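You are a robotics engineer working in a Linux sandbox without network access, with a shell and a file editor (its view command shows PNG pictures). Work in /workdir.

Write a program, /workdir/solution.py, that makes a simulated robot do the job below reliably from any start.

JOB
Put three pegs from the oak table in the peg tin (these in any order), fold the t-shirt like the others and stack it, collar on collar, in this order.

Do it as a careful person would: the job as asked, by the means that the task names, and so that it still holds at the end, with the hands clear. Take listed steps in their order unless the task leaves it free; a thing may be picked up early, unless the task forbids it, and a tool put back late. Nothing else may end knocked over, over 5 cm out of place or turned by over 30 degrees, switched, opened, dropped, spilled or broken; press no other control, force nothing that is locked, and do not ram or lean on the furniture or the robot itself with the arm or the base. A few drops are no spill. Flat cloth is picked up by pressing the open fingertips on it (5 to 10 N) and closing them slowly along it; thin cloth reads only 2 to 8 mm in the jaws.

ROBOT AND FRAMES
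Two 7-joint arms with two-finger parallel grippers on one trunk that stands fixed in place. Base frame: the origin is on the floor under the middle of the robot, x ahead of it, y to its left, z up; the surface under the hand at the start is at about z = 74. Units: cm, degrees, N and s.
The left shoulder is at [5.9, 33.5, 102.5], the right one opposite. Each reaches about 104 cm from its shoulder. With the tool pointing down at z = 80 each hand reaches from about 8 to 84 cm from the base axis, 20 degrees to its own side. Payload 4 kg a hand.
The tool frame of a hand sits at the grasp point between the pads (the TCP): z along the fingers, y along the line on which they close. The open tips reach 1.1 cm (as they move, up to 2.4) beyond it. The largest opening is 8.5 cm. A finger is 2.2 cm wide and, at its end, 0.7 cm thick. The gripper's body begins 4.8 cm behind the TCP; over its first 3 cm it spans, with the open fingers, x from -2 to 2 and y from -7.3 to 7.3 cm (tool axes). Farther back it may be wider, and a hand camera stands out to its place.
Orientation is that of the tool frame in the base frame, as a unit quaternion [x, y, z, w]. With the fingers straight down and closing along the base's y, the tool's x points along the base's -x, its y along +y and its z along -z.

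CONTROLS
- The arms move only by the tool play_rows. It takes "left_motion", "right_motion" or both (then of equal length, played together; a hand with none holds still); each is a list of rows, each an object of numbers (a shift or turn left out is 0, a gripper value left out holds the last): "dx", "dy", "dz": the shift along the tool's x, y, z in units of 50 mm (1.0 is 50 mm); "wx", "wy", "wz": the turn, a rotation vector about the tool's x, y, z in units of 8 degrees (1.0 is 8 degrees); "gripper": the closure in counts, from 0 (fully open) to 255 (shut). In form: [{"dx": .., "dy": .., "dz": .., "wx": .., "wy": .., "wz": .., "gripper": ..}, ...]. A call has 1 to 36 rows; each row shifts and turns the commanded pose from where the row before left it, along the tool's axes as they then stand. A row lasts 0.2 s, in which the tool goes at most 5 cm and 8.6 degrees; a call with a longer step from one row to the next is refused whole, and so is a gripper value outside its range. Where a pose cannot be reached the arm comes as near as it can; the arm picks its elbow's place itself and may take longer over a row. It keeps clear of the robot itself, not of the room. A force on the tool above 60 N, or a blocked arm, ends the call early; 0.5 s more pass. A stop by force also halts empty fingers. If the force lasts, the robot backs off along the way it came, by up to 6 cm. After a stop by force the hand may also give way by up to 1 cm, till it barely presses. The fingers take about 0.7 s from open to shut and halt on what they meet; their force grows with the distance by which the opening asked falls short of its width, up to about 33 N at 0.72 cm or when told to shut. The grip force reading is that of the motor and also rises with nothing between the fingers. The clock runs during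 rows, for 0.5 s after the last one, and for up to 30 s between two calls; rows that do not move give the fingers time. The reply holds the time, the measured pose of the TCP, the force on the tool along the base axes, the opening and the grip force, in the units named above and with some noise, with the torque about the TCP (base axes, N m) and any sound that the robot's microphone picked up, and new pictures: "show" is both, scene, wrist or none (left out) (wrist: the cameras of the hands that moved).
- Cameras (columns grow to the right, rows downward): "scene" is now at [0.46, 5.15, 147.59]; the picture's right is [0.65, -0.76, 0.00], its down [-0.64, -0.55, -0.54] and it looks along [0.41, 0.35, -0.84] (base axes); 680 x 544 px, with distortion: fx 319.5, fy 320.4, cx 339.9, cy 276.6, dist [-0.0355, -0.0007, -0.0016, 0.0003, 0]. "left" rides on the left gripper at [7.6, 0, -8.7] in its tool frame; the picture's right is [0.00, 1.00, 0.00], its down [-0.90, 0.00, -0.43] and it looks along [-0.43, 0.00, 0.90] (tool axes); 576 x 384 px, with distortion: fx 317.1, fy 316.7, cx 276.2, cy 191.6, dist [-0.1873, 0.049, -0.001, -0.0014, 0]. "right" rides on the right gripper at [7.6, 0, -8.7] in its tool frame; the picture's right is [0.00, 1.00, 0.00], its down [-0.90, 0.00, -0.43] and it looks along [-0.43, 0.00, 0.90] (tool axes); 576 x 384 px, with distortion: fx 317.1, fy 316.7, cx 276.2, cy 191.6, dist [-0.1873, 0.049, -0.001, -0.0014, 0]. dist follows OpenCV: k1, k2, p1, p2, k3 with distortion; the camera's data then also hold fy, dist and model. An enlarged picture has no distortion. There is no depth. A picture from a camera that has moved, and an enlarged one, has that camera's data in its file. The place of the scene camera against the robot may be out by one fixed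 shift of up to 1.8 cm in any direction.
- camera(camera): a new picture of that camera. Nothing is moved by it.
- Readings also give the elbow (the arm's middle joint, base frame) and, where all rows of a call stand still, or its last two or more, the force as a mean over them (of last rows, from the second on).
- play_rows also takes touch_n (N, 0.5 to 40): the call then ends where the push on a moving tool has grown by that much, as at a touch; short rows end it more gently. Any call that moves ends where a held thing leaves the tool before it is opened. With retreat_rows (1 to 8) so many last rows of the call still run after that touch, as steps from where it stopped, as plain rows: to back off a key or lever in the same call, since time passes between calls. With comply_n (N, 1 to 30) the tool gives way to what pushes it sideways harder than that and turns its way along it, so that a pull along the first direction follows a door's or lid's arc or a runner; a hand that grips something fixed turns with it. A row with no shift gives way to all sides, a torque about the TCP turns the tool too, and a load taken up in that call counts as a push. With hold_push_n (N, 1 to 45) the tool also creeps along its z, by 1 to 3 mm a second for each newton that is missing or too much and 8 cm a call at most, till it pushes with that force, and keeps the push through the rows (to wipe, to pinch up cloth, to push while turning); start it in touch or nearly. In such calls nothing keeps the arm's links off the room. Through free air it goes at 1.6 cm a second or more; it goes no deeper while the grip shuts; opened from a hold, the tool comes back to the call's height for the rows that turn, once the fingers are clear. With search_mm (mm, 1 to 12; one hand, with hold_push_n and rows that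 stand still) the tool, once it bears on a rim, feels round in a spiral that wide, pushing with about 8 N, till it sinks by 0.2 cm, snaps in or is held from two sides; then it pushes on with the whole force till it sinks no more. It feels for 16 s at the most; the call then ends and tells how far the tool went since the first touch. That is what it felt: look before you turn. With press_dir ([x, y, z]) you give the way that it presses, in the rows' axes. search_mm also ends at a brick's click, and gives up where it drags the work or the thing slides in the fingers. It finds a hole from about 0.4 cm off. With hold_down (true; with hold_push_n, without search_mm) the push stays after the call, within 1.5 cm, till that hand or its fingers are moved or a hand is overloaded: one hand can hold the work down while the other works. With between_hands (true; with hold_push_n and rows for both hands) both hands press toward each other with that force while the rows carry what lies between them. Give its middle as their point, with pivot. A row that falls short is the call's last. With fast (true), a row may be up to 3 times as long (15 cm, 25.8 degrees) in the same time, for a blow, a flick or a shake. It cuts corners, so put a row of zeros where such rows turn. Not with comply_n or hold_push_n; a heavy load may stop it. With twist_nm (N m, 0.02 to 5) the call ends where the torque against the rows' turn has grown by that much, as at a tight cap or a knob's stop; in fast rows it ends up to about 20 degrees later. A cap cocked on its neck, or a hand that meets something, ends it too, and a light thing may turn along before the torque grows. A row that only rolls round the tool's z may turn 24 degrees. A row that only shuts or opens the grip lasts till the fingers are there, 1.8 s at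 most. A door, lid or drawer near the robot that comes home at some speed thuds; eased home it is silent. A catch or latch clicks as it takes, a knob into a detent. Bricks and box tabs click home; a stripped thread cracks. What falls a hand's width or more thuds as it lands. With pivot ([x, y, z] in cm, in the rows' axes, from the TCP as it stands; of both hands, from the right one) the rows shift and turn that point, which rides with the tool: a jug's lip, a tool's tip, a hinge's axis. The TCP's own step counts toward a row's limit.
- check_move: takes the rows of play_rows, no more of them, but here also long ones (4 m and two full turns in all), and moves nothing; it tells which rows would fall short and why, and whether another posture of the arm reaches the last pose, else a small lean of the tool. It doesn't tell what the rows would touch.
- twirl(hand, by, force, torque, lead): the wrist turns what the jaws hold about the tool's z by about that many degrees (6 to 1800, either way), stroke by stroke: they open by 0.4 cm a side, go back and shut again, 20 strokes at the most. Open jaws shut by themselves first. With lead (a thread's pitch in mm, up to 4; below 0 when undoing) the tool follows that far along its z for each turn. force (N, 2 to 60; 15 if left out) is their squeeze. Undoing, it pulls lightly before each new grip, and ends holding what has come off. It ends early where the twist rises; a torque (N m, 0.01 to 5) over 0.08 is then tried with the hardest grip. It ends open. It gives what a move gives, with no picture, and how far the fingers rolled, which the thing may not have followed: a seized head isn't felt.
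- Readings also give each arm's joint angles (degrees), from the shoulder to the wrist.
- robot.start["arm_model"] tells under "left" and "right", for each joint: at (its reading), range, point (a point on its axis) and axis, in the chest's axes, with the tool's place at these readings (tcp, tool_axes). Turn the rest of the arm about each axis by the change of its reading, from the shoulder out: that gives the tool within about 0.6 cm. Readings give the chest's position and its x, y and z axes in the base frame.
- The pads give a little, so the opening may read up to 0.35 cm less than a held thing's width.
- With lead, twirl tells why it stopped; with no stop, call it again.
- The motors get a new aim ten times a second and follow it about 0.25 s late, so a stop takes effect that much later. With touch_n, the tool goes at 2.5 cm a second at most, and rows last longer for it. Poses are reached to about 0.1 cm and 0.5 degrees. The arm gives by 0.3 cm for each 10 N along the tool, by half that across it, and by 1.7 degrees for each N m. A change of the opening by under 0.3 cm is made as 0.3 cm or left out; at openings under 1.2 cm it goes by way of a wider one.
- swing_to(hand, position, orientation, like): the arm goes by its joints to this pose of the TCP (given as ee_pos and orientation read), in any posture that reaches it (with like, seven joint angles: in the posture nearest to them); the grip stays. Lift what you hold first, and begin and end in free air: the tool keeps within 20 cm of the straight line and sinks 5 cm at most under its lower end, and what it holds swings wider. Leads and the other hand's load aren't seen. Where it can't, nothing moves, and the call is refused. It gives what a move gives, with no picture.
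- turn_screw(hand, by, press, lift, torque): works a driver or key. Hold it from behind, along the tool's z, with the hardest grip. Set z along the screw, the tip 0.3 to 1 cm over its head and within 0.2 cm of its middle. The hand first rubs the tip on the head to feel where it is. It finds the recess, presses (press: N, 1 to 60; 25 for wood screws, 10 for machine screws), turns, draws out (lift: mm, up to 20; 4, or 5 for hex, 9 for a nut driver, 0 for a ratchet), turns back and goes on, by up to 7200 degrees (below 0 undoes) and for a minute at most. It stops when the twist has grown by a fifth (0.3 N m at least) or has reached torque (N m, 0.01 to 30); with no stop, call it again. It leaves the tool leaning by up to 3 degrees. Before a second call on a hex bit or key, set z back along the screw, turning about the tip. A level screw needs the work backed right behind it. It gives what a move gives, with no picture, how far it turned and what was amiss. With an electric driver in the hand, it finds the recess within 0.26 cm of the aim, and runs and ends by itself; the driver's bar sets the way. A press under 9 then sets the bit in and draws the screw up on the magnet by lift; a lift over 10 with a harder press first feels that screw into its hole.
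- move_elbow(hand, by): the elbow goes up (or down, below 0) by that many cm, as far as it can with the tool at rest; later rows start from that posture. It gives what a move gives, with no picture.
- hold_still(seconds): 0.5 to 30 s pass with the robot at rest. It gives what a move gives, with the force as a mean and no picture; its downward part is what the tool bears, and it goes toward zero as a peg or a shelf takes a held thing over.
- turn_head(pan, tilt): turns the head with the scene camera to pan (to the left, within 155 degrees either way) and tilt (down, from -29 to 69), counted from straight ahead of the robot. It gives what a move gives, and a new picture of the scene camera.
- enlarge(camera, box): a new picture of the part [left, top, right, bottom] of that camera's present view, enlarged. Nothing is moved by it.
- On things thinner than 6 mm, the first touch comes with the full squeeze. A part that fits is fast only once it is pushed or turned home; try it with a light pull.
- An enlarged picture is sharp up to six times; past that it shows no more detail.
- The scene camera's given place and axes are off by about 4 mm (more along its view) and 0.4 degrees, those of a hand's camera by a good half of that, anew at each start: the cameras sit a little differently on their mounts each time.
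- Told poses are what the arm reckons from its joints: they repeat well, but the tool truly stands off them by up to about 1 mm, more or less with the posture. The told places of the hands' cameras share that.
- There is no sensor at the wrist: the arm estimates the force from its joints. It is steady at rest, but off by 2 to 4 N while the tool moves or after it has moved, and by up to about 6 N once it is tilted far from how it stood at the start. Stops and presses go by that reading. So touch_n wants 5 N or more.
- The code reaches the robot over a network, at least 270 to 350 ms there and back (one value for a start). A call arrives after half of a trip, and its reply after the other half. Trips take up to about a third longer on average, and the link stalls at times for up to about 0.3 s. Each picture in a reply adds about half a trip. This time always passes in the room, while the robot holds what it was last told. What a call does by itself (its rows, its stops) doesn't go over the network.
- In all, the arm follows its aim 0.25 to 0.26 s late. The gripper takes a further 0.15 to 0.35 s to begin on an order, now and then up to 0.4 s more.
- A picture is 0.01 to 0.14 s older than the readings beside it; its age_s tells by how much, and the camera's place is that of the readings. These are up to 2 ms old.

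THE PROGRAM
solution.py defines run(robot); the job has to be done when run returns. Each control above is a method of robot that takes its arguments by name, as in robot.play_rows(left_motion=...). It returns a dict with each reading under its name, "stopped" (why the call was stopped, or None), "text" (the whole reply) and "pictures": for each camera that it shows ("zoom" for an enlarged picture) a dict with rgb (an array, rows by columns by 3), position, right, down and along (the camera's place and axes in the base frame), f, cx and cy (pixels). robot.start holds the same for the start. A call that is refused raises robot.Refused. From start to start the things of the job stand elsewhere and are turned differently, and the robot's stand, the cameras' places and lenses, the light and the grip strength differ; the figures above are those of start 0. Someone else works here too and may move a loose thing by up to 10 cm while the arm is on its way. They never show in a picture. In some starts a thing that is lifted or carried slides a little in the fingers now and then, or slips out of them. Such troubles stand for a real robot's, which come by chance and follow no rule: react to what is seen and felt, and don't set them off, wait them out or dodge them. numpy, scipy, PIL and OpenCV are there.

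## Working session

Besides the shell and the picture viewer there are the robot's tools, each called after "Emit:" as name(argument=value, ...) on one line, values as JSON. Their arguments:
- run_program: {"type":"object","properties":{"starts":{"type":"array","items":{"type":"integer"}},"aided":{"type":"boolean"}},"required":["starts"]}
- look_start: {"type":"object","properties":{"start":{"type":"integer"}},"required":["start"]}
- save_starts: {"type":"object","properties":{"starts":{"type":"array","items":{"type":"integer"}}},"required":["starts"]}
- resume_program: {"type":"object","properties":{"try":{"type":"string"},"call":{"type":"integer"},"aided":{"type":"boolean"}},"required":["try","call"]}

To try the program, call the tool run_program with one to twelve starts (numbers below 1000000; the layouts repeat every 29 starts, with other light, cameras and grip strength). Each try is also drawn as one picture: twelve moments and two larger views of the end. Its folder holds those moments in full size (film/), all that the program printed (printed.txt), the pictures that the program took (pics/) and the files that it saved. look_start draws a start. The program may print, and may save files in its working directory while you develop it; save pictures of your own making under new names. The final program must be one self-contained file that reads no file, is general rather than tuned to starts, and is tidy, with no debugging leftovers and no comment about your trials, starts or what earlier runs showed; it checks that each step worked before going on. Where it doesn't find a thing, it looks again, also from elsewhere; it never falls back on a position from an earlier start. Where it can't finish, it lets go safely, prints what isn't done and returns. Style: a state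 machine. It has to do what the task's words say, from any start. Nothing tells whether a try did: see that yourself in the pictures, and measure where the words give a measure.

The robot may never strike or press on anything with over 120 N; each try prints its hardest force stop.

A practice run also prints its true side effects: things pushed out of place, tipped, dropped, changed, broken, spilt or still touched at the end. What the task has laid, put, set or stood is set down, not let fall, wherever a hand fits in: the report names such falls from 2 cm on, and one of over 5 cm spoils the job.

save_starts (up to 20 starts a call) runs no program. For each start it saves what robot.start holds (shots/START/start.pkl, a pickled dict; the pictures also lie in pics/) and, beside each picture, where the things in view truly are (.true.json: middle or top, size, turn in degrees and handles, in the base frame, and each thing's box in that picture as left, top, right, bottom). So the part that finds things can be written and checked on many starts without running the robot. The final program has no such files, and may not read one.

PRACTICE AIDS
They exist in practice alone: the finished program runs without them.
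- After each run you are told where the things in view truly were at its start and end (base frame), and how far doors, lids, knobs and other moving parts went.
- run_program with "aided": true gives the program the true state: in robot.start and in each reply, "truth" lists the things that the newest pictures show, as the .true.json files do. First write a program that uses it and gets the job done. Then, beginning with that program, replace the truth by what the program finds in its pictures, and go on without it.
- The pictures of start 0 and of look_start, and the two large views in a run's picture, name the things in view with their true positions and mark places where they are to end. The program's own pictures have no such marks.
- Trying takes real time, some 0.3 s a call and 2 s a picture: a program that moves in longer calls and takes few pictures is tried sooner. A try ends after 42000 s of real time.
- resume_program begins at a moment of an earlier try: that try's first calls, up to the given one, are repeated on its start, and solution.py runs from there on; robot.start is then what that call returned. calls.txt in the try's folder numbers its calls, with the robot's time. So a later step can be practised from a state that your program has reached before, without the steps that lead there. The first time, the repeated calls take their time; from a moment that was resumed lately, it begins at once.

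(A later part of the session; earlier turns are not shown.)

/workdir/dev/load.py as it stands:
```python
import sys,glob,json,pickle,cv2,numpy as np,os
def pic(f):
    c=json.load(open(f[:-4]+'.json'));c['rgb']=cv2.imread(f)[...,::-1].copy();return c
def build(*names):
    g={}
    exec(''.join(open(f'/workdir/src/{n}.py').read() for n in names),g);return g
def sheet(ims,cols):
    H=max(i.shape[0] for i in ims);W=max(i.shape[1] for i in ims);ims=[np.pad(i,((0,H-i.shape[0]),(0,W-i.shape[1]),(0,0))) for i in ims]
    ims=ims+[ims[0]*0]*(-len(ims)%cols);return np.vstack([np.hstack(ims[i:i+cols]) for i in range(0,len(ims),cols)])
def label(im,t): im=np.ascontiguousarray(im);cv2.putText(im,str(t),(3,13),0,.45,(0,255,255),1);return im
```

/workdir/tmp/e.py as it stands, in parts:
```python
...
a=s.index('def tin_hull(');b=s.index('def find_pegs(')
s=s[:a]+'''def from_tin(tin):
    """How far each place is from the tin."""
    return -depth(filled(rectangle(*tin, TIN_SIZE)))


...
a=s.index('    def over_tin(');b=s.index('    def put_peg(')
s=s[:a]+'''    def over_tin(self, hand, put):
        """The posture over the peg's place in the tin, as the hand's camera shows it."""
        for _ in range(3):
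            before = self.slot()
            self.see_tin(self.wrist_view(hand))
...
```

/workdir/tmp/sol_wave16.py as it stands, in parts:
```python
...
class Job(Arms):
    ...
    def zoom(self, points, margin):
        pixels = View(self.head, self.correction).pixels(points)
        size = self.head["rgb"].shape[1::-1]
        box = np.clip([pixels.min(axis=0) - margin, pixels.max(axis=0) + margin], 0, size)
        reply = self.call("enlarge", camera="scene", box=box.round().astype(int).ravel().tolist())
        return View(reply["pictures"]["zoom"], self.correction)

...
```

Emit:
run_program(starts=[447,448,449,450,451,452,453,454,455,456,457,458])

```text
start 447: the program ran to its end; ended at 501 s after 167 calls; force stops 0; side effects: none; picture: runs/037_start447/film.png
truly, at the start (base frame, cm): peg middle [59.9, -11.4, 74.8], turned 18.0 degrees; dolly tin top [36.2, -23.0, 74.4], turned -120.0 degrees; peg middle [59.7, 28.0, 74.8], turned 31.0 degrees; peg middle [40.3, -7.8, 74.8], turned 168.0 degrees; white t-shirt middle [51.4, 11.8, 77.3], its own corners (two of the hem, then the upper outer ends) [[48.2, 11.6, 77.3], [52.3, 8.5, 74.1], [51.6, 18.3, 74.1], [59.6, 2.8, 74.1]], the middle of its top edge [56.9, 11.7, 74.1], 18% lying open; peg tin middle [36.2, -23.0, 76.2], turned -120.0 degrees; folded white t-shirt middle [63.8, -31.0, 77.1], turned -64.0 degrees; folded white t-shirt middle [64.5, -30.2, 75.0], turned -67.0 degrees
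truly, at the end (base frame, cm): peg middle [34.4, -22.3, 75.2], turned -120.0 degrees; dolly tin top [36.4, -23.1, 74.4], turned -120.0 degrees; peg middle [38.3, -24.1, 75.2], turned -119.0 degrees; peg middle [36.6, -22.7, 75.2], turned 59.0 degrees; white t-shirt middle [63.0, -31.2, 79.3], its own corners (two of the hem, then the upper outer ends) [[70.6, -22.3, 79.1], [77.8, -32.0, 78.3], [66.4, -27.6, 79.4], [68.7, -28.8, 78.9]], the middle of its top edge [74.0, -27.3, 78.9], 29% lying open

start 448: the program ran to its end; ended at 1156 s after 391 calls; force stops 0; side effects: none; picture: runs/037_start448/film.png
truly, at the start (base frame, cm): peg middle [35.4, 15.7, 74.8], turned 100.0 degrees; dolly tin top [34.1, -14.4, 74.4], turned -60.0 degrees; peg middle [53.1, 28.4, 74.8], turned -128.0 degrees; peg middle [53.0, -9.5, 74.8], turned -173.0 degrees; white t-shirt middle [52.2, 11.6, 77.3], its own corners (two of the hem, then the upper outer ends) [[49.2, 12.5, 77.3], [51.9, 8.2, 74.1], [54.6, 17.7, 74.1], [56.9, 0.4, 74.1]], the middle of its top edge [57.4, 9.6, 74.1], 18% lying open; peg tin middle [34.1, -14.4, 76.2], turned -60.0 degrees; folded white t-shirt middle [56.8, -31.3, 77.1], turned -87.0 degrees; folded white t-shirt middle [57.9, -30.6, 75.0], turned -89.0 degrees
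truly, at the end (base frame, cm): peg middle [36.2, -13.7, 75.2], turned -61.0 degrees; dolly tin top [34.1, -14.4, 74.4], turned -60.0 degrees; peg middle [32.6, -15.4, 75.2], turned 120.0 degrees; peg middle [33.8, -14.3, 75.2], turned 120.0 degrees; white t-shirt middle [56.5, -31.2, 79.4], its own corners (two of the hem, then the upper outer ends) [[68.3, -28.9, 79.2], [68.5, -36.5, 79.3], [60.1, -29.9, 80.3], [61.4, -34.6, 79.4]], the middle of its top edge [68.2, -30.5, 79.4], 26% lying open
unfold: stopped in row 4 (left hand): the held thing left the tool; the commanded pose is now the measured one
The shirt stands out past the pile by 1.6 cm, has waves of 1.7 cm and shows 0.0 cm of its lower half.
fold_second_side: the first side fold is not straight, or the rest is not flat

start 449: the program ran to its end; ended at 499 s after 174 calls; force stops 0; side effects: none; picture: runs/037_start449/film.png
truly, at the start (base frame, cm): peg middle [33.5, -3.2, 74.8], turned 160.0 degrees; dolly tin top [36.0, -39.2, 74.4], turned -110.0 degrees; peg middle [35.9, 20.6, 74.8], turned 122.0 degrees; peg middle [51.7, 31.8, 74.8], turned -62.0 degrees; white t-shirt middle [54.9, 11.5, 77.3], its own corners (two of the hem, then the upper outer ends) [[52.0, 12.7, 77.3], [54.2, 8.1, 74.1], [58.0, 17.2, 74.1], [58.2, -0.2, 74.1]], the middle of its top edge [59.8, 8.9, 74.1], 18% lying open; folded white t-shirt middle [59.2, -23.0, 77.1], turned -76.0 degrees; folded white t-shirt middle [60.2, -21.7, 75.0], turned -78.0 degrees; peg tin middle [36.0, -39.2, 76.2], turned -110.0 degrees
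truly, at the end (base frame, cm): peg middle [38.5, -40.0, 75.2], turned -112.0 degrees; dolly tin top [36.0, -39.1, 74.4], turned -110.0 degrees; peg middle [33.3, -37.6, 75.2], turned -105.0 degrees; peg middle [35.9, -38.8, 75.2], turned -109.0 degrees; white t-shirt middle [59.4, -23.3, 79.4], its own corners (two of the hem, then the upper outer ends) [[70.0, -15.4, 78.9], [71.5, -23.7, 79.9], [61.5, -20.2, 79.1], [63.2, -26.5, 79.6]], the middle of its top edge [70.9, -20.4, 79.0], 26% lying open
move_peg: stopped in row 20 (left hand): the held thing left the tool; the commanded pose is now the measured one
unfold: stopped in row 4 (right hand): the held thing left the tool; the commanded pose is now the measured one

start 450: the program ran to its end; ended at 1003 s after 343 calls; force stops 0; side effects: none; picture: runs/037_start450/film.png
truly, at the start (base frame, cm): peg middle [46.3, 33.5, 74.8], turned -13.0 degrees; dolly tin top [41.3, -19.3, 74.4], turned -101.0 degrees; peg middle [41.2, -43.4, 74.8], turned -176.0 degrees; peg middle [38.7, 14.1, 74.8], turned 24.0 degrees; white t-shirt middle [61.7, 11.2, 77.3], its own corners (two of the hem, then the upper outer ends) [[59.1, 13.1, 77.3], [60.3, 8.1, 74.1], [66.0, 16.1, 74.1], [62.3, -0.9, 74.1]], the middle of its top edge [65.9, 7.6, 74.1], 18% lying open; peg tin middle [41.3, -19.3, 76.2], turned -101.0 degrees; folded white t-shirt middle [67.5, -18.4, 77.1], turned -100.0 degrees; folded white t-shirt middle [68.4, -18.8, 75.0], turned -102.0 degrees
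truly, at the end (base frame, cm): peg middle [44.2, -19.2, 75.2], turned 78.0 degrees; dolly tin top [41.1, -19.3, 74.4], turned -101.0 degrees; peg middle [38.4, -19.2, 75.2], turned -102.0 degrees; peg middle [40.9, -20.1, 75.2], turned -101.0 degrees; white t-shirt middle [66.7, -18.3, 79.6], its own corners (two of the hem, then the upper outer ends) [[80.6, -10.8, 78.4], [76.4, -23.2, 79.2], [71.8, -15.7, 78.6], [69.7, -20.8, 79.8]], the middle of its top edge [78.9, -21.1, 78.7], 27% lying open
The shirt stands out past the pile by 1.2 cm, has waves of 1.7 cm and shows 0.0 cm of its lower half.
unfold: stopped in row 5 (right hand): the held thing left the tool; the commanded pose is now the measured one
The shirt stands out past the pile by 0.4 cm, has waves of 1.8 cm and shows 0.0 cm of its lower half.
fold_second_side: the first side fold is not straight, or the rest is not flat

start 451: the program ran to its end; ended at 454 s after 157 calls; force stops 0; side effects: none; picture: runs/037_start451/film.png
truly, at the start (base frame, cm): peg middle [29.5, -3.0, 74.8], turned -142.0 degrees; dolly tin top [31.2, -23.8, 74.4], turned -98.0 degrees; peg middle [48.3, -13.4, 74.8], turned 93.0 degrees; peg middle [46.9, 28.9, 74.8], turned -153.0 degrees; white t-shirt middle [50.5, 8.8, 77.3], its own corners (two of the hem, then the upper outer ends) [[47.5, 9.8, 77.3], [50.2, 5.4, 74.1], [53.0, 14.9, 74.1], [55.0, -2.5, 74.1]], the middle of its top edge [55.6, 6.7, 74.1], 18% lying open; folded white t-shirt middle [56.0, -33.1, 77.1], turned -102.0 degrees; folded white t-shirt middle [57.0, -33.4, 75.0], turned -105.0 degrees; peg tin middle [31.2, -23.8, 76.2], turned -98.0 degrees
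truly, at the end (base frame, cm): peg middle [33.8, -24.3, 75.2], turned -97.0 degrees; dolly tin top [31.3, -23.8, 74.4], turned -98.0 degrees; peg middle [29.3, -22.8, 75.2], turned 80.0 degrees; peg middle [31.4, -23.7, 75.2], turned 82.0 degrees; white t-shirt middle [56.1, -33.0, 79.7], its own corners (two of the hem, then the upper outer ends) [[67.6, -32.9, 79.1], [65.7, -37.0, 79.0], [61.2, -31.3, 80.4], [59.9, -32.5, 79.8]], the middle of its top edge [67.0, -35.5, 78.5], 26% lying open
move_peg: the jaws missed the peg

start 452: the program ran to its end; ended at 465 s after 166 calls; force stops 0; side effects: none; picture: runs/037_start452/film.png
truly, at the start (base frame, cm): peg middle [50.5, -6.0, 74.8], turned 136.0 degrees; dolly tin top [34.6, -26.1, 74.4], turned -179.0 degrees; peg middle [69.8, 29.1, 74.8], turned -148.0 degrees; peg middle [64.5, -5.4, 74.8], turned -143.0 degrees; white t-shirt middle [57.8, 13.8, 77.3], its own corners (two of the hem, then the upper outer ends) [[54.7, 14.6, 77.3], [57.6, 10.4, 74.1], [60.0, 20.0, 74.1], [62.9, 2.8, 74.1]], the middle of its top edge [63.0, 12.0, 74.1], 18% lying open; peg tin middle [34.6, -26.1, 76.2], turned -179.0 degrees; folded white t-shirt middle [58.9, -25.1, 77.1], turned -102.0 degrees; folded white t-shirt middle [59.9, -25.4, 75.0], turned -104.0 degrees
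truly, at the end (base frame, cm): peg middle [34.2, -28.3, 75.2], turned 179.0 degrees; dolly tin top [34.6, -25.9, 74.4], turned -179.0 degrees; peg middle [35.2, -25.8, 75.2], turned -1.0 degrees; peg middle [33.6, -23.6, 75.2], turned -176.0 degrees; white t-shirt middle [58.4, -25.3, 79.5], its own corners (two of the hem, then the upper outer ends) [[70.5, -25.3, 79.2], [69.4, -32.7, 79.2], [61.7, -23.2, 79.5], [61.4, -31.2, 79.7]], the middle of its top edge [69.8, -27.7, 79.9], 26% lying open
move_peg: the peg did not come down in its place

start 453: the program ran to its end; ended at 450 s after 156 calls; force stops 0; side effects: none; picture: runs/037_start453/film.png
truly, at the start (base frame, cm): peg middle [75.1, 17.8, 74.8], turned 36.0 degrees; dolly tin top [74.8, 41.7, 74.4], turned 57.0 degrees; peg middle [86.8, -8.1, 74.8], turned -170.0 degrees; peg middle [55.6, -21.2, 74.8], turned -130.0 degrees; white t-shirt middle [64.3, -6.8, 77.3], its own corners (two of the hem, then the upper outer ends) [[67.2, -8.1, 77.3], [65.0, -3.4, 74.1], [61.1, -12.5, 74.1], [61.2, 5.0, 74.1]], the middle of its top edge [59.4, -4.1, 74.1], 18% lying open; folded white t-shirt middle [47.7, 35.6, 77.1], turned 115.0 degrees; folded white t-shirt middle [47.0, 34.7, 75.0], turned 112.0 degrees; peg tin middle [74.8, 41.7, 76.2], turned 57.0 degrees
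truly, at the end (base frame, cm): peg middle [77.4, 40.3, 75.2], turned 61.0 degrees; dolly tin top [75.0, 41.6, 74.4], turned 58.0 degrees; peg middle [72.9, 42.3, 75.2], turned -123.0 degrees; peg middle [75.4, 41.6, 75.2], turned 58.0 degrees; white t-shirt middle [49.0, 35.6, 79.4], its own corners (two of the hem, then the upper outer ends) [[40.8, 26.0, 78.9], [33.4, 37.1, 79.4], [47.1, 32.1, 79.9], [45.2, 32.0, 79.2]], the middle of its top edge [38.0, 31.4, 78.5], 27% lying open

start 454: the program ran to its end; ended at 454 s after 159 calls; force stops 0; side effects: none; picture: runs/037_start454/film.png
truly, at the start (base frame, cm): peg middle [59.2, 37.3, 74.8], turned 76.0 degrees; dolly tin top [33.2, -25.5, 74.4], turned -96.0 degrees; peg middle [35.8, -2.1, 74.8], turned 89.0 degrees; peg middle [62.0, -15.6, 74.8], turned 60.0 degrees; white t-shirt middle [53.8, 13.2, 77.3], its own corners (two of the hem, then the upper outer ends) [[50.8, 14.2, 77.3], [53.3, 9.7, 74.1], [56.5, 19.1, 74.1], [57.8, 1.7, 74.1]], the middle of its top edge [58.8, 10.9, 74.1], 18% lying open; folded white t-shirt middle [56.6, -36.7, 77.1], turned -98.0 degrees; folded white t-shirt middle [57.5, -37.1, 75.0], turned -101.0 degrees; peg tin middle [33.2, -25.5, 76.2], turned -96.0 degrees
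truly, at the end (base frame, cm): peg middle [36.0, -25.6, 75.2], turned -102.0 degrees; dolly tin top [33.3, -25.5, 74.4], turned -96.0 degrees; peg middle [31.0, -25.6, 75.2], turned -90.0 degrees; peg middle [33.5, -25.5, 75.2], turned 84.0 degrees; white t-shirt middle [56.4, -37.3, 79.6], its own corners (two of the hem, then the upper outer ends) [[69.2, -35.0, 79.0], [66.5, -41.9, 79.6], [61.8, -36.8, 80.5], [61.1, -39.1, 80.5]], the middle of its top edge [67.7, -39.5, 79.2], 26% lying open
move_peg: the jaws missed the peg

start 455: the program ran to its end; ended at 495 s after 171 calls; force stops 0; side effects: none; picture: runs/037_start455/film.png
truly, at the start (base frame, cm): peg middle [28.1, -1.7, 74.8], turned -19.0 degrees; dolly tin top [32.4, -33.1, 74.4], turned -104.0 degrees; peg middle [43.7, 35.7, 74.8], turned -37.0 degrees; peg middle [49.7, -3.9, 74.8], turned -98.0 degrees; white t-shirt middle [52.4, 16.0, 77.3], its own corners (two of the hem, then the upper outer ends) [[49.9, 18.1, 77.3], [50.7, 13.0, 74.1], [57.0, 20.7, 74.1], [52.2, 3.9, 74.1]], the middle of its top edge [56.3, 12.2, 74.1], 19% lying open; folded white t-shirt middle [55.8, -29.1, 77.1], turned -95.0 degrees; folded white t-shirt middle [56.7, -29.2, 75.0], turned -98.0 degrees; peg tin middle [32.4, -33.1, 76.2], turned -104.0 degrees
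truly, at the end (base frame, cm): peg middle [35.0, -34.1, 75.2], turned -105.0 degrees; dolly tin top [32.4, -33.0, 74.4], turned -104.0 degrees; peg middle [29.5, -32.9, 75.2], turned -105.0 degrees; peg middle [32.3, -33.4, 75.2], turned -105.0 degrees; white t-shirt middle [55.5, -28.7, 79.4], its own corners (two of the hem, then the upper outer ends) [[67.4, -25.4, 79.0], [65.9, -32.6, 79.6], [61.2, -27.1, 79.7], [58.5, -31.3, 79.1]], the middle of its top edge [67.3, -30.7, 79.2], 27% lying open
move_peg: stopped in row 10 (left hand): the held thing left the tool; the commanded pose is now the measured one

start 456: the program ran to its end; ended at 721 s after 242 calls; force stops 0; side effects: none; picture: runs/037_start456/film.png
truly, at the start (base frame, cm): peg middle [55.3, 39.5, 74.8], turned 41.0 degrees; dolly tin top [30.1, -36.3, 74.4], turned -88.0 degrees; peg middle [29.6, 5.1, 74.8], turned -142.0 degrees; peg middle [36.7, -8.0, 74.8], turned -55.0 degrees; white t-shirt middle [53.3, 14.7, 77.3], its own corners (two of the hem, then the upper outer ends) [[50.2, 15.2, 77.3], [53.4, 11.2, 74.1], [55.1, 20.9, 74.1], [59.1, 4.0, 74.1]], the middle of its top edge [58.7, 13.2, 74.1], 18% lying open; folded white t-shirt middle [56.0, -34.0, 77.1], turned -65.0 degrees; folded white t-shirt middle [56.7, -33.2, 75.0], turned -68.0 degrees; peg tin middle [30.1, -36.3, 76.2], turned -88.0 degrees
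truly, at the end (base frame, cm): peg middle [33.0, -37.2, 75.2], turned -94.0 degrees; dolly tin top [30.2, -36.2, 74.4], turned -88.0 degrees; peg middle [27.4, -36.9, 75.2], turned -84.0 degrees; peg middle [30.2, -36.8, 75.2], turned -88.0 degrees; white t-shirt middle [55.8, -34.8, 79.5], its own corners (two of the hem, then the upper outer ends) [[64.9, -23.5, 79.2], [69.2, -35.8, 79.6], [58.7, -30.1, 79.5], [61.3, -34.0, 79.3]], the middle of its top edge [67.1, -30.5, 79.0], 27% lying open
The shirt stands out past the pile by 1.6 cm, has waves of 1.6 cm and shows 0.0 cm of its lower half.

start 457: the program ran to its end; ended at 732 s after 255 calls; force stops 0; side effects: none; picture: runs/037_start457/film.png
truly, at the start (base frame, cm): peg middle [74.2, 40.0, 74.8], turned 150.0 degrees; dolly tin top [49.7, 0.3, 74.4], turned 14.0 degrees; peg middle [42.6, 17.0, 74.8], turned -120.0 degrees; peg middle [73.9, 0.4, 74.8], turned 34.0 degrees; white t-shirt middle [65.1, 23.2, 77.3], its own corners (two of the hem, then the upper outer ends) [[62.0, 22.8, 77.3], [66.2, 19.9, 74.1], [65.0, 29.7, 74.1], [73.8, 14.7, 74.1]], the middle of its top edge [70.6, 23.4, 74.1], 18% lying open; peg tin middle [49.7, 0.3, 76.2], turned 14.0 degrees; folded white t-shirt middle [63.8, -27.1, 77.1], turned -93.0 degrees; folded white t-shirt middle [64.7, -27.1, 75.0], turned -96.0 degrees
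truly, at the end (base frame, cm): peg middle [51.0, -2.2, 75.2], turned 13.0 degrees; dolly tin top [49.4, 0.3, 74.4], turned 13.0 degrees; peg middle [48.4, 3.0, 75.2], turned -167.0 degrees; peg middle [48.8, 0.2, 75.2], turned -167.0 degrees; white t-shirt middle [63.1, -27.2, 79.3], its own corners (two of the hem, then the upper outer ends) [[74.5, -20.9, 79.0], [75.0, -32.0, 79.4], [68.2, -24.1, 79.8], [68.5, -26.9, 79.4]], the middle of its top edge [74.6, -28.4, 79.0], 27% lying open
unfold: a pinch took too little cloth
The shirt stands out past the pile by 2.0 cm, has waves of 1.1 cm and shows 0.0 cm of its lower half.

start 458: the program ran to its end; ended at 911 s after 321 calls; force stops 0; side effects: none; picture: runs/037_start458/film.png
truly, at the start (base frame, cm): peg middle [63.9, 59.3, 74.8], turned -116.0 degrees; dolly tin top [55.9, 16.2, 74.4], turned 101.0 degrees; peg middle [75.0, 11.8, 74.8], turned -28.0 degrees; peg middle [46.9, 35.3, 74.8], turned -153.0 degrees; white t-shirt middle [66.0, 36.3, 77.3], its own corners (two of the hem, then the upper outer ends) [[63.3, 38.0, 77.3], [64.9, 33.1, 74.1], [69.9, 41.6, 74.1], [67.6, 24.3, 74.1]], the middle of its top edge [70.5, 33.1, 74.1], 19% lying open
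truly, at the end (base frame, cm): peg middle [57.5, 15.4, 75.2], turned -80.0 degrees; dolly tin top [55.2, 16.2, 74.4], turned 101.0 degrees; peg middle [52.8, 16.0, 75.2], turned 102.0 degrees; peg middle [54.7, 17.3, 75.2], turned 102.0 degrees; white t-shirt middle [71.7, -13.5, 79.6], its own corners (two of the hem, then the upper outer ends) [[82.3, -11.0, 79.8], [82.7, -19.9, 79.1], [75.6, -11.5, 78.6], [77.0, -17.0, 79.7]], the middle of its top edge [83.4, -13.9, 78.4], 26% lying open
move_peg: the jaws missed the peg
move_peg: stopped in row 6 (left hand): the held thing left the tool; the commanded pose is now the measured one
The shirt stands out past the pile by 1.3 cm, has waves of 0.8 cm and shows 1.1 cm of its lower half.
unfold: a hand has lost the cloth
```

```bash
cd /workdir; PX=12 python3 dev/final2.py runs/037_*; cp tmp/a.png tmp/b.png; python3 dev/ridge2.py runs/037_*; cp tmp/a.png tmp/c.png
```

```text
037_start447 pile fit - reference [-0.1 -0.2] -1 | past collar/left 0.1 1.1 fold/right 0.0 0.8 | size diff [0.1 1.9]
037_start448 pile fit - reference [ 0.1 -0. ] 0 | past collar/left 0.6 -0.3 fold/right -0.1 0.0 | size diff [ 0.5 -0.2]
037_start449 pile fit - reference [0.2 0.1] 0 | past collar/left 1.9 -0.3 fold/right -0.6 0.4 | size diff [1.3 0. ]
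037_start450 pile fit - reference [-0.1 -0. ] 0 | past collar/left 0.7 1.0 fold/right 0.1 -0.2 | size diff [0.8 0.8]
037_start451 pile fit - reference [ 0.1 -0. ] -1 | past collar/left 1.0 0.8 fold/right -0.1 0.2 | size diff [0.9 1. ]
037_start452 pile fit - reference [-0.1  0.1] -1 | past collar/left 0.9 -0.0 fold/right 0.0 0.3 | size diff [0.9 0.3]
037_start453 pile fit - reference [0.  0.1] -1 | past collar/left -0.1 0.7 fold/right 1.6 -0.4 | size diff [1.5 0.3]
037_start454 pile fit - reference [ 0.3 -0.2] -1 | past collar/left 1.1 0.2 fold/right -0.5 0.5 | size diff [0.6 0.7]
037_start455 pile fit - reference [0.1 0.5] 0 | past collar/left 0.9 0.7 fold/right -0.1 0.5 | size diff [0.8 1.2]
037_start456 pile fit - reference [ 0.1 -0.6] 0 | past collar/left 1.1 -0.1 fold/right 0.2 1.2 | size diff [1.3 1.1]
037_start457 pile fit - reference [-0.2 -0.3] -1 | past collar/left 1.0 1.7 fold/right 0.7 0.7 | size diff [1.7 2.4]
037_start458 pile fit - reference [-0.  0.] 0 | past collar/left 0.7 -0.3 fold/right -0.2 0.4 | size diff [0.6 0.1]
453:1.6(1.5) 455:1.2(1.2) 447:1.2(1.2) 458:1.1(1.1) 448:1.1(1.1) 457:1.0(1.0) 450:1.0(1.0) 449:0.9(0.9) 451:0.8(0.7) 454:0.8(0.8) 456:0.7(0.8) 452:0.5(0.5)
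```

View /workdir/tmp/b.png

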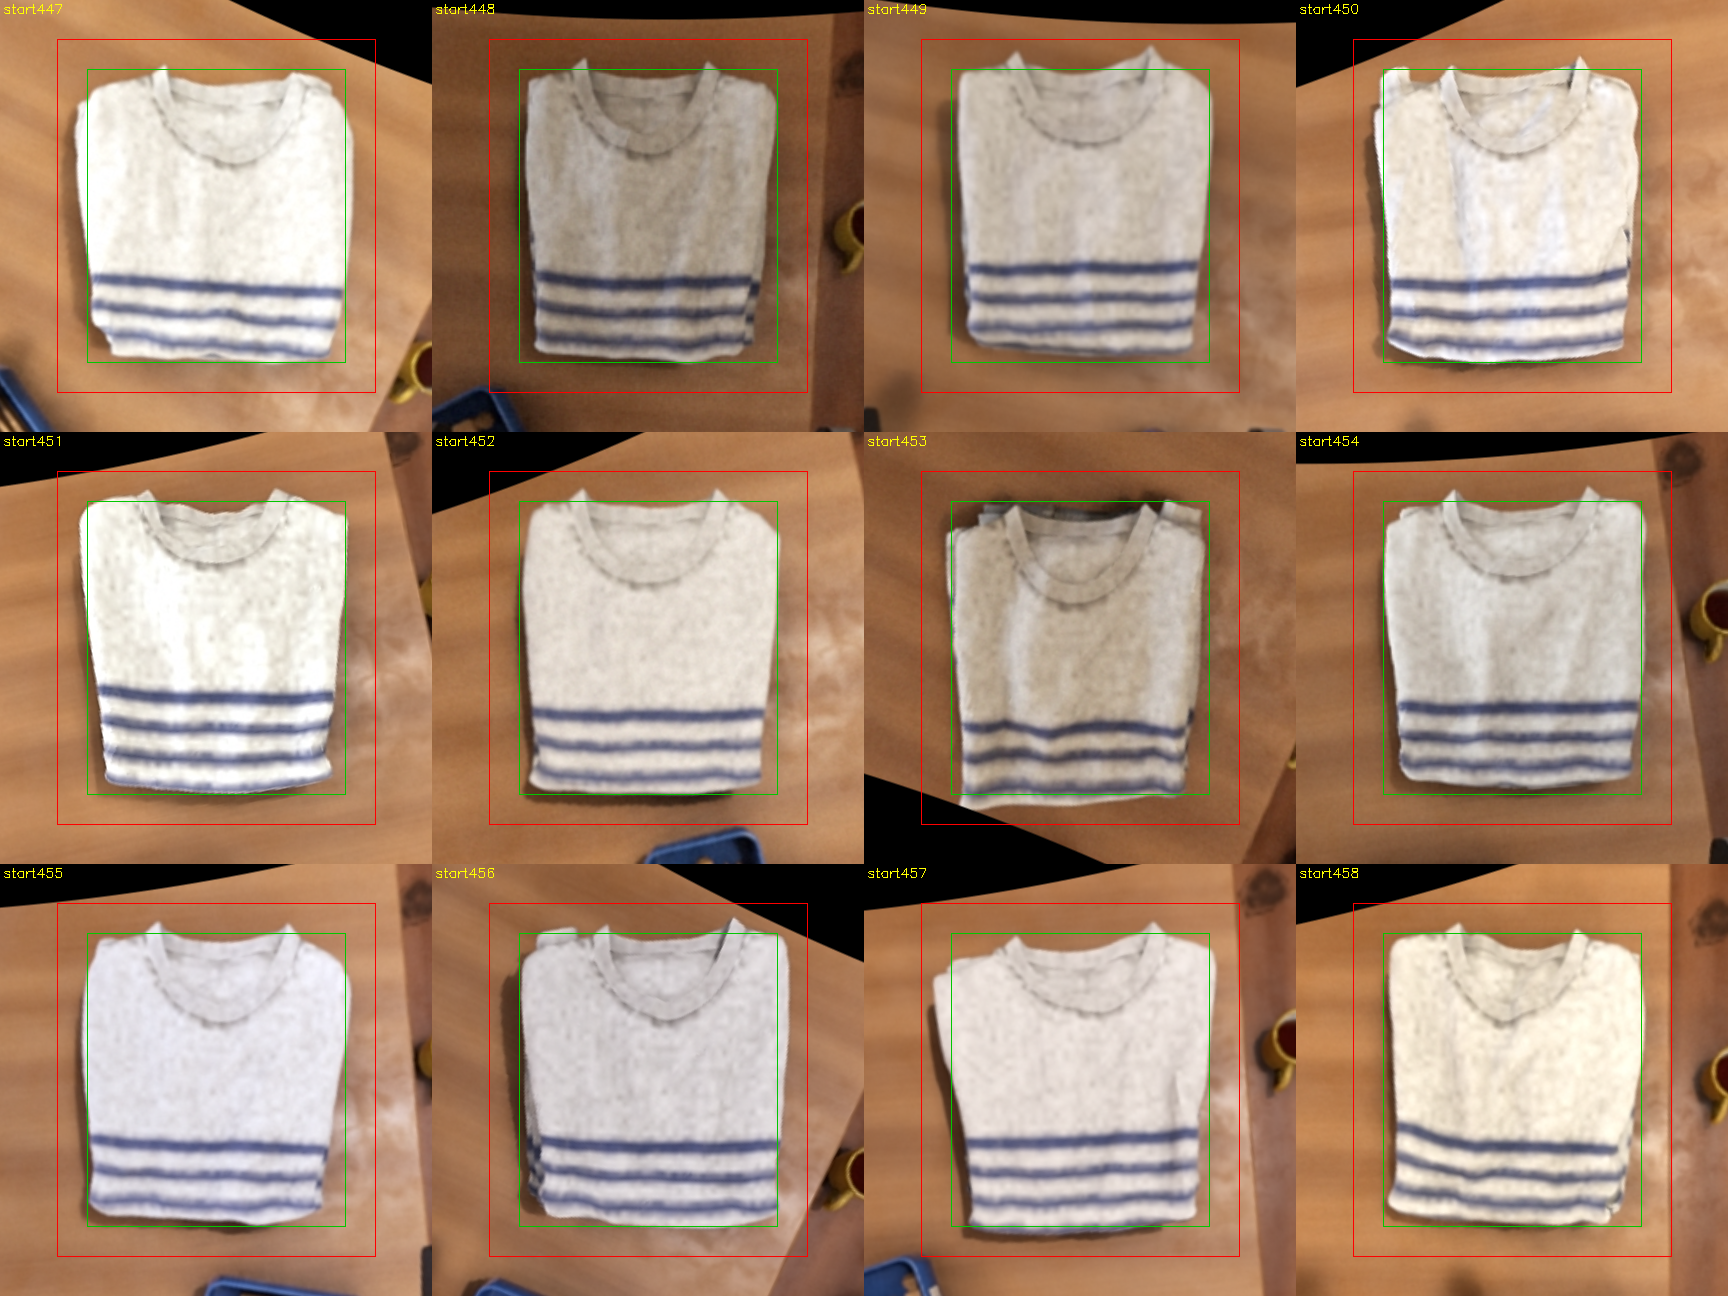

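```bash
cd /workdir; python3 - <<'EOF'
import sys;sys.path.insert(0,'dev')
from load import *
ims=[]
for d in sorted(glob.glob('runs/037_*')):
    f=sorted(glob.glob(d+'/pics/*zoom.png'))[-1];im=cv2.imread(f);ims.append(label(cv2.resize(im,(480,384),interpolation=cv2.INTER_AREA),d[-3:]))
cv2.imwrite('tmp/a.png',sheet(ims,4))
EOF
```

```text
(no output)
```

View /workdir/tmp/a.png

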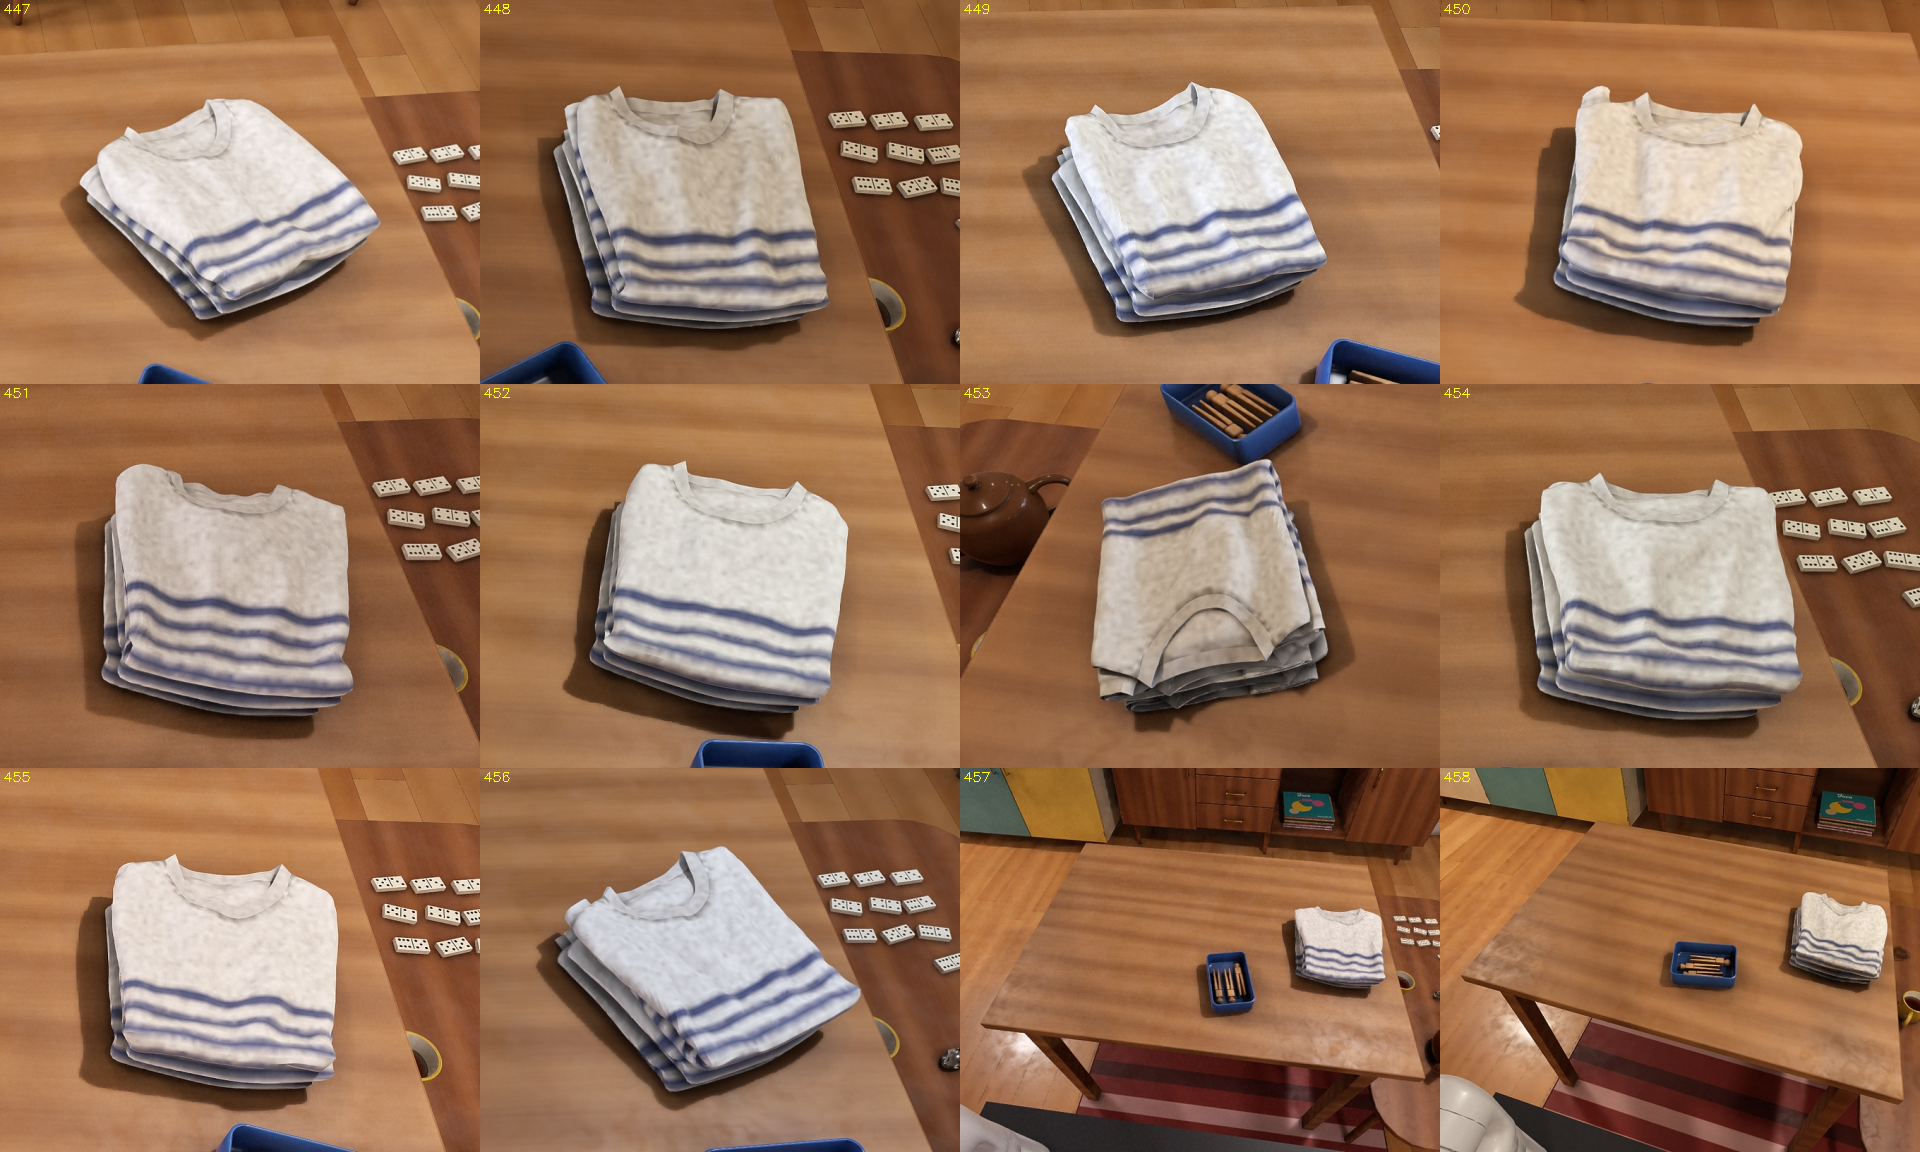

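```bash
cd /workdir; python3 - <<'EOF'
import sys;sys.path.insert(0,'dev')
from load import *
rows=[]
for s in (451,454,458,452):
    d='runs/037_start%d'%s;F=[f for f in sorted(glob.glob(d+'/pics/*.png')) if 12<=int(os.path.basename(f)[:3])<=100]
    print(s,[os.path.basename(f)[:-4] for f in F])
    ims=[label(cv2.resize(cv2.imread(f),(260,190),interpolation=cv2.INTER_AREA),'%d %s'%(s,os.path.basename(f)[:-4])) for f in F[:16]]
    rows+=ims+[ims[0]*0]*(16-len(ims))
cv2.imwrite('tmp/a.png',sheet(rows,8))
EOF
```

```text
451 ['015_zoom', '018_left', '025_left', '034_zoom', '037_left', '046_zoom', '049_right', '053_zoom', '056_left', '062_left', '071_zoom', '074_left', '080_left', '089_zoom', '090_zoom', '092_right', '096_zoom', '097_zoom']
454 ['015_zoom', '018_right', '025_right', '036_zoom', '039_left', '048_zoom', '051_right', '055_zoom', '058_left', '065_left', '073_zoom', '076_left', '082_left', '090_zoom', '091_zoom', '094_right', '098_zoom', '099_zoom']
458 ['015_zoom', '018_left', '025_left', '034_zoom', '037_left', '044_left', '053_zoom', '056_left', '065_zoom', '067_left', '071_zoom', '074_left', '082_zoom', '085_left', '088_zoom', '091_left', '097_left']
452 ['015_zoom', '018_right', '025_right', '034_zoom', '037_right', '044_right', '057_zoom', '059_right', '063_zoom', '066_left', '072_left', '081_zoom', '084_right', '090_right', '099_zoom', '100_zoom']
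```

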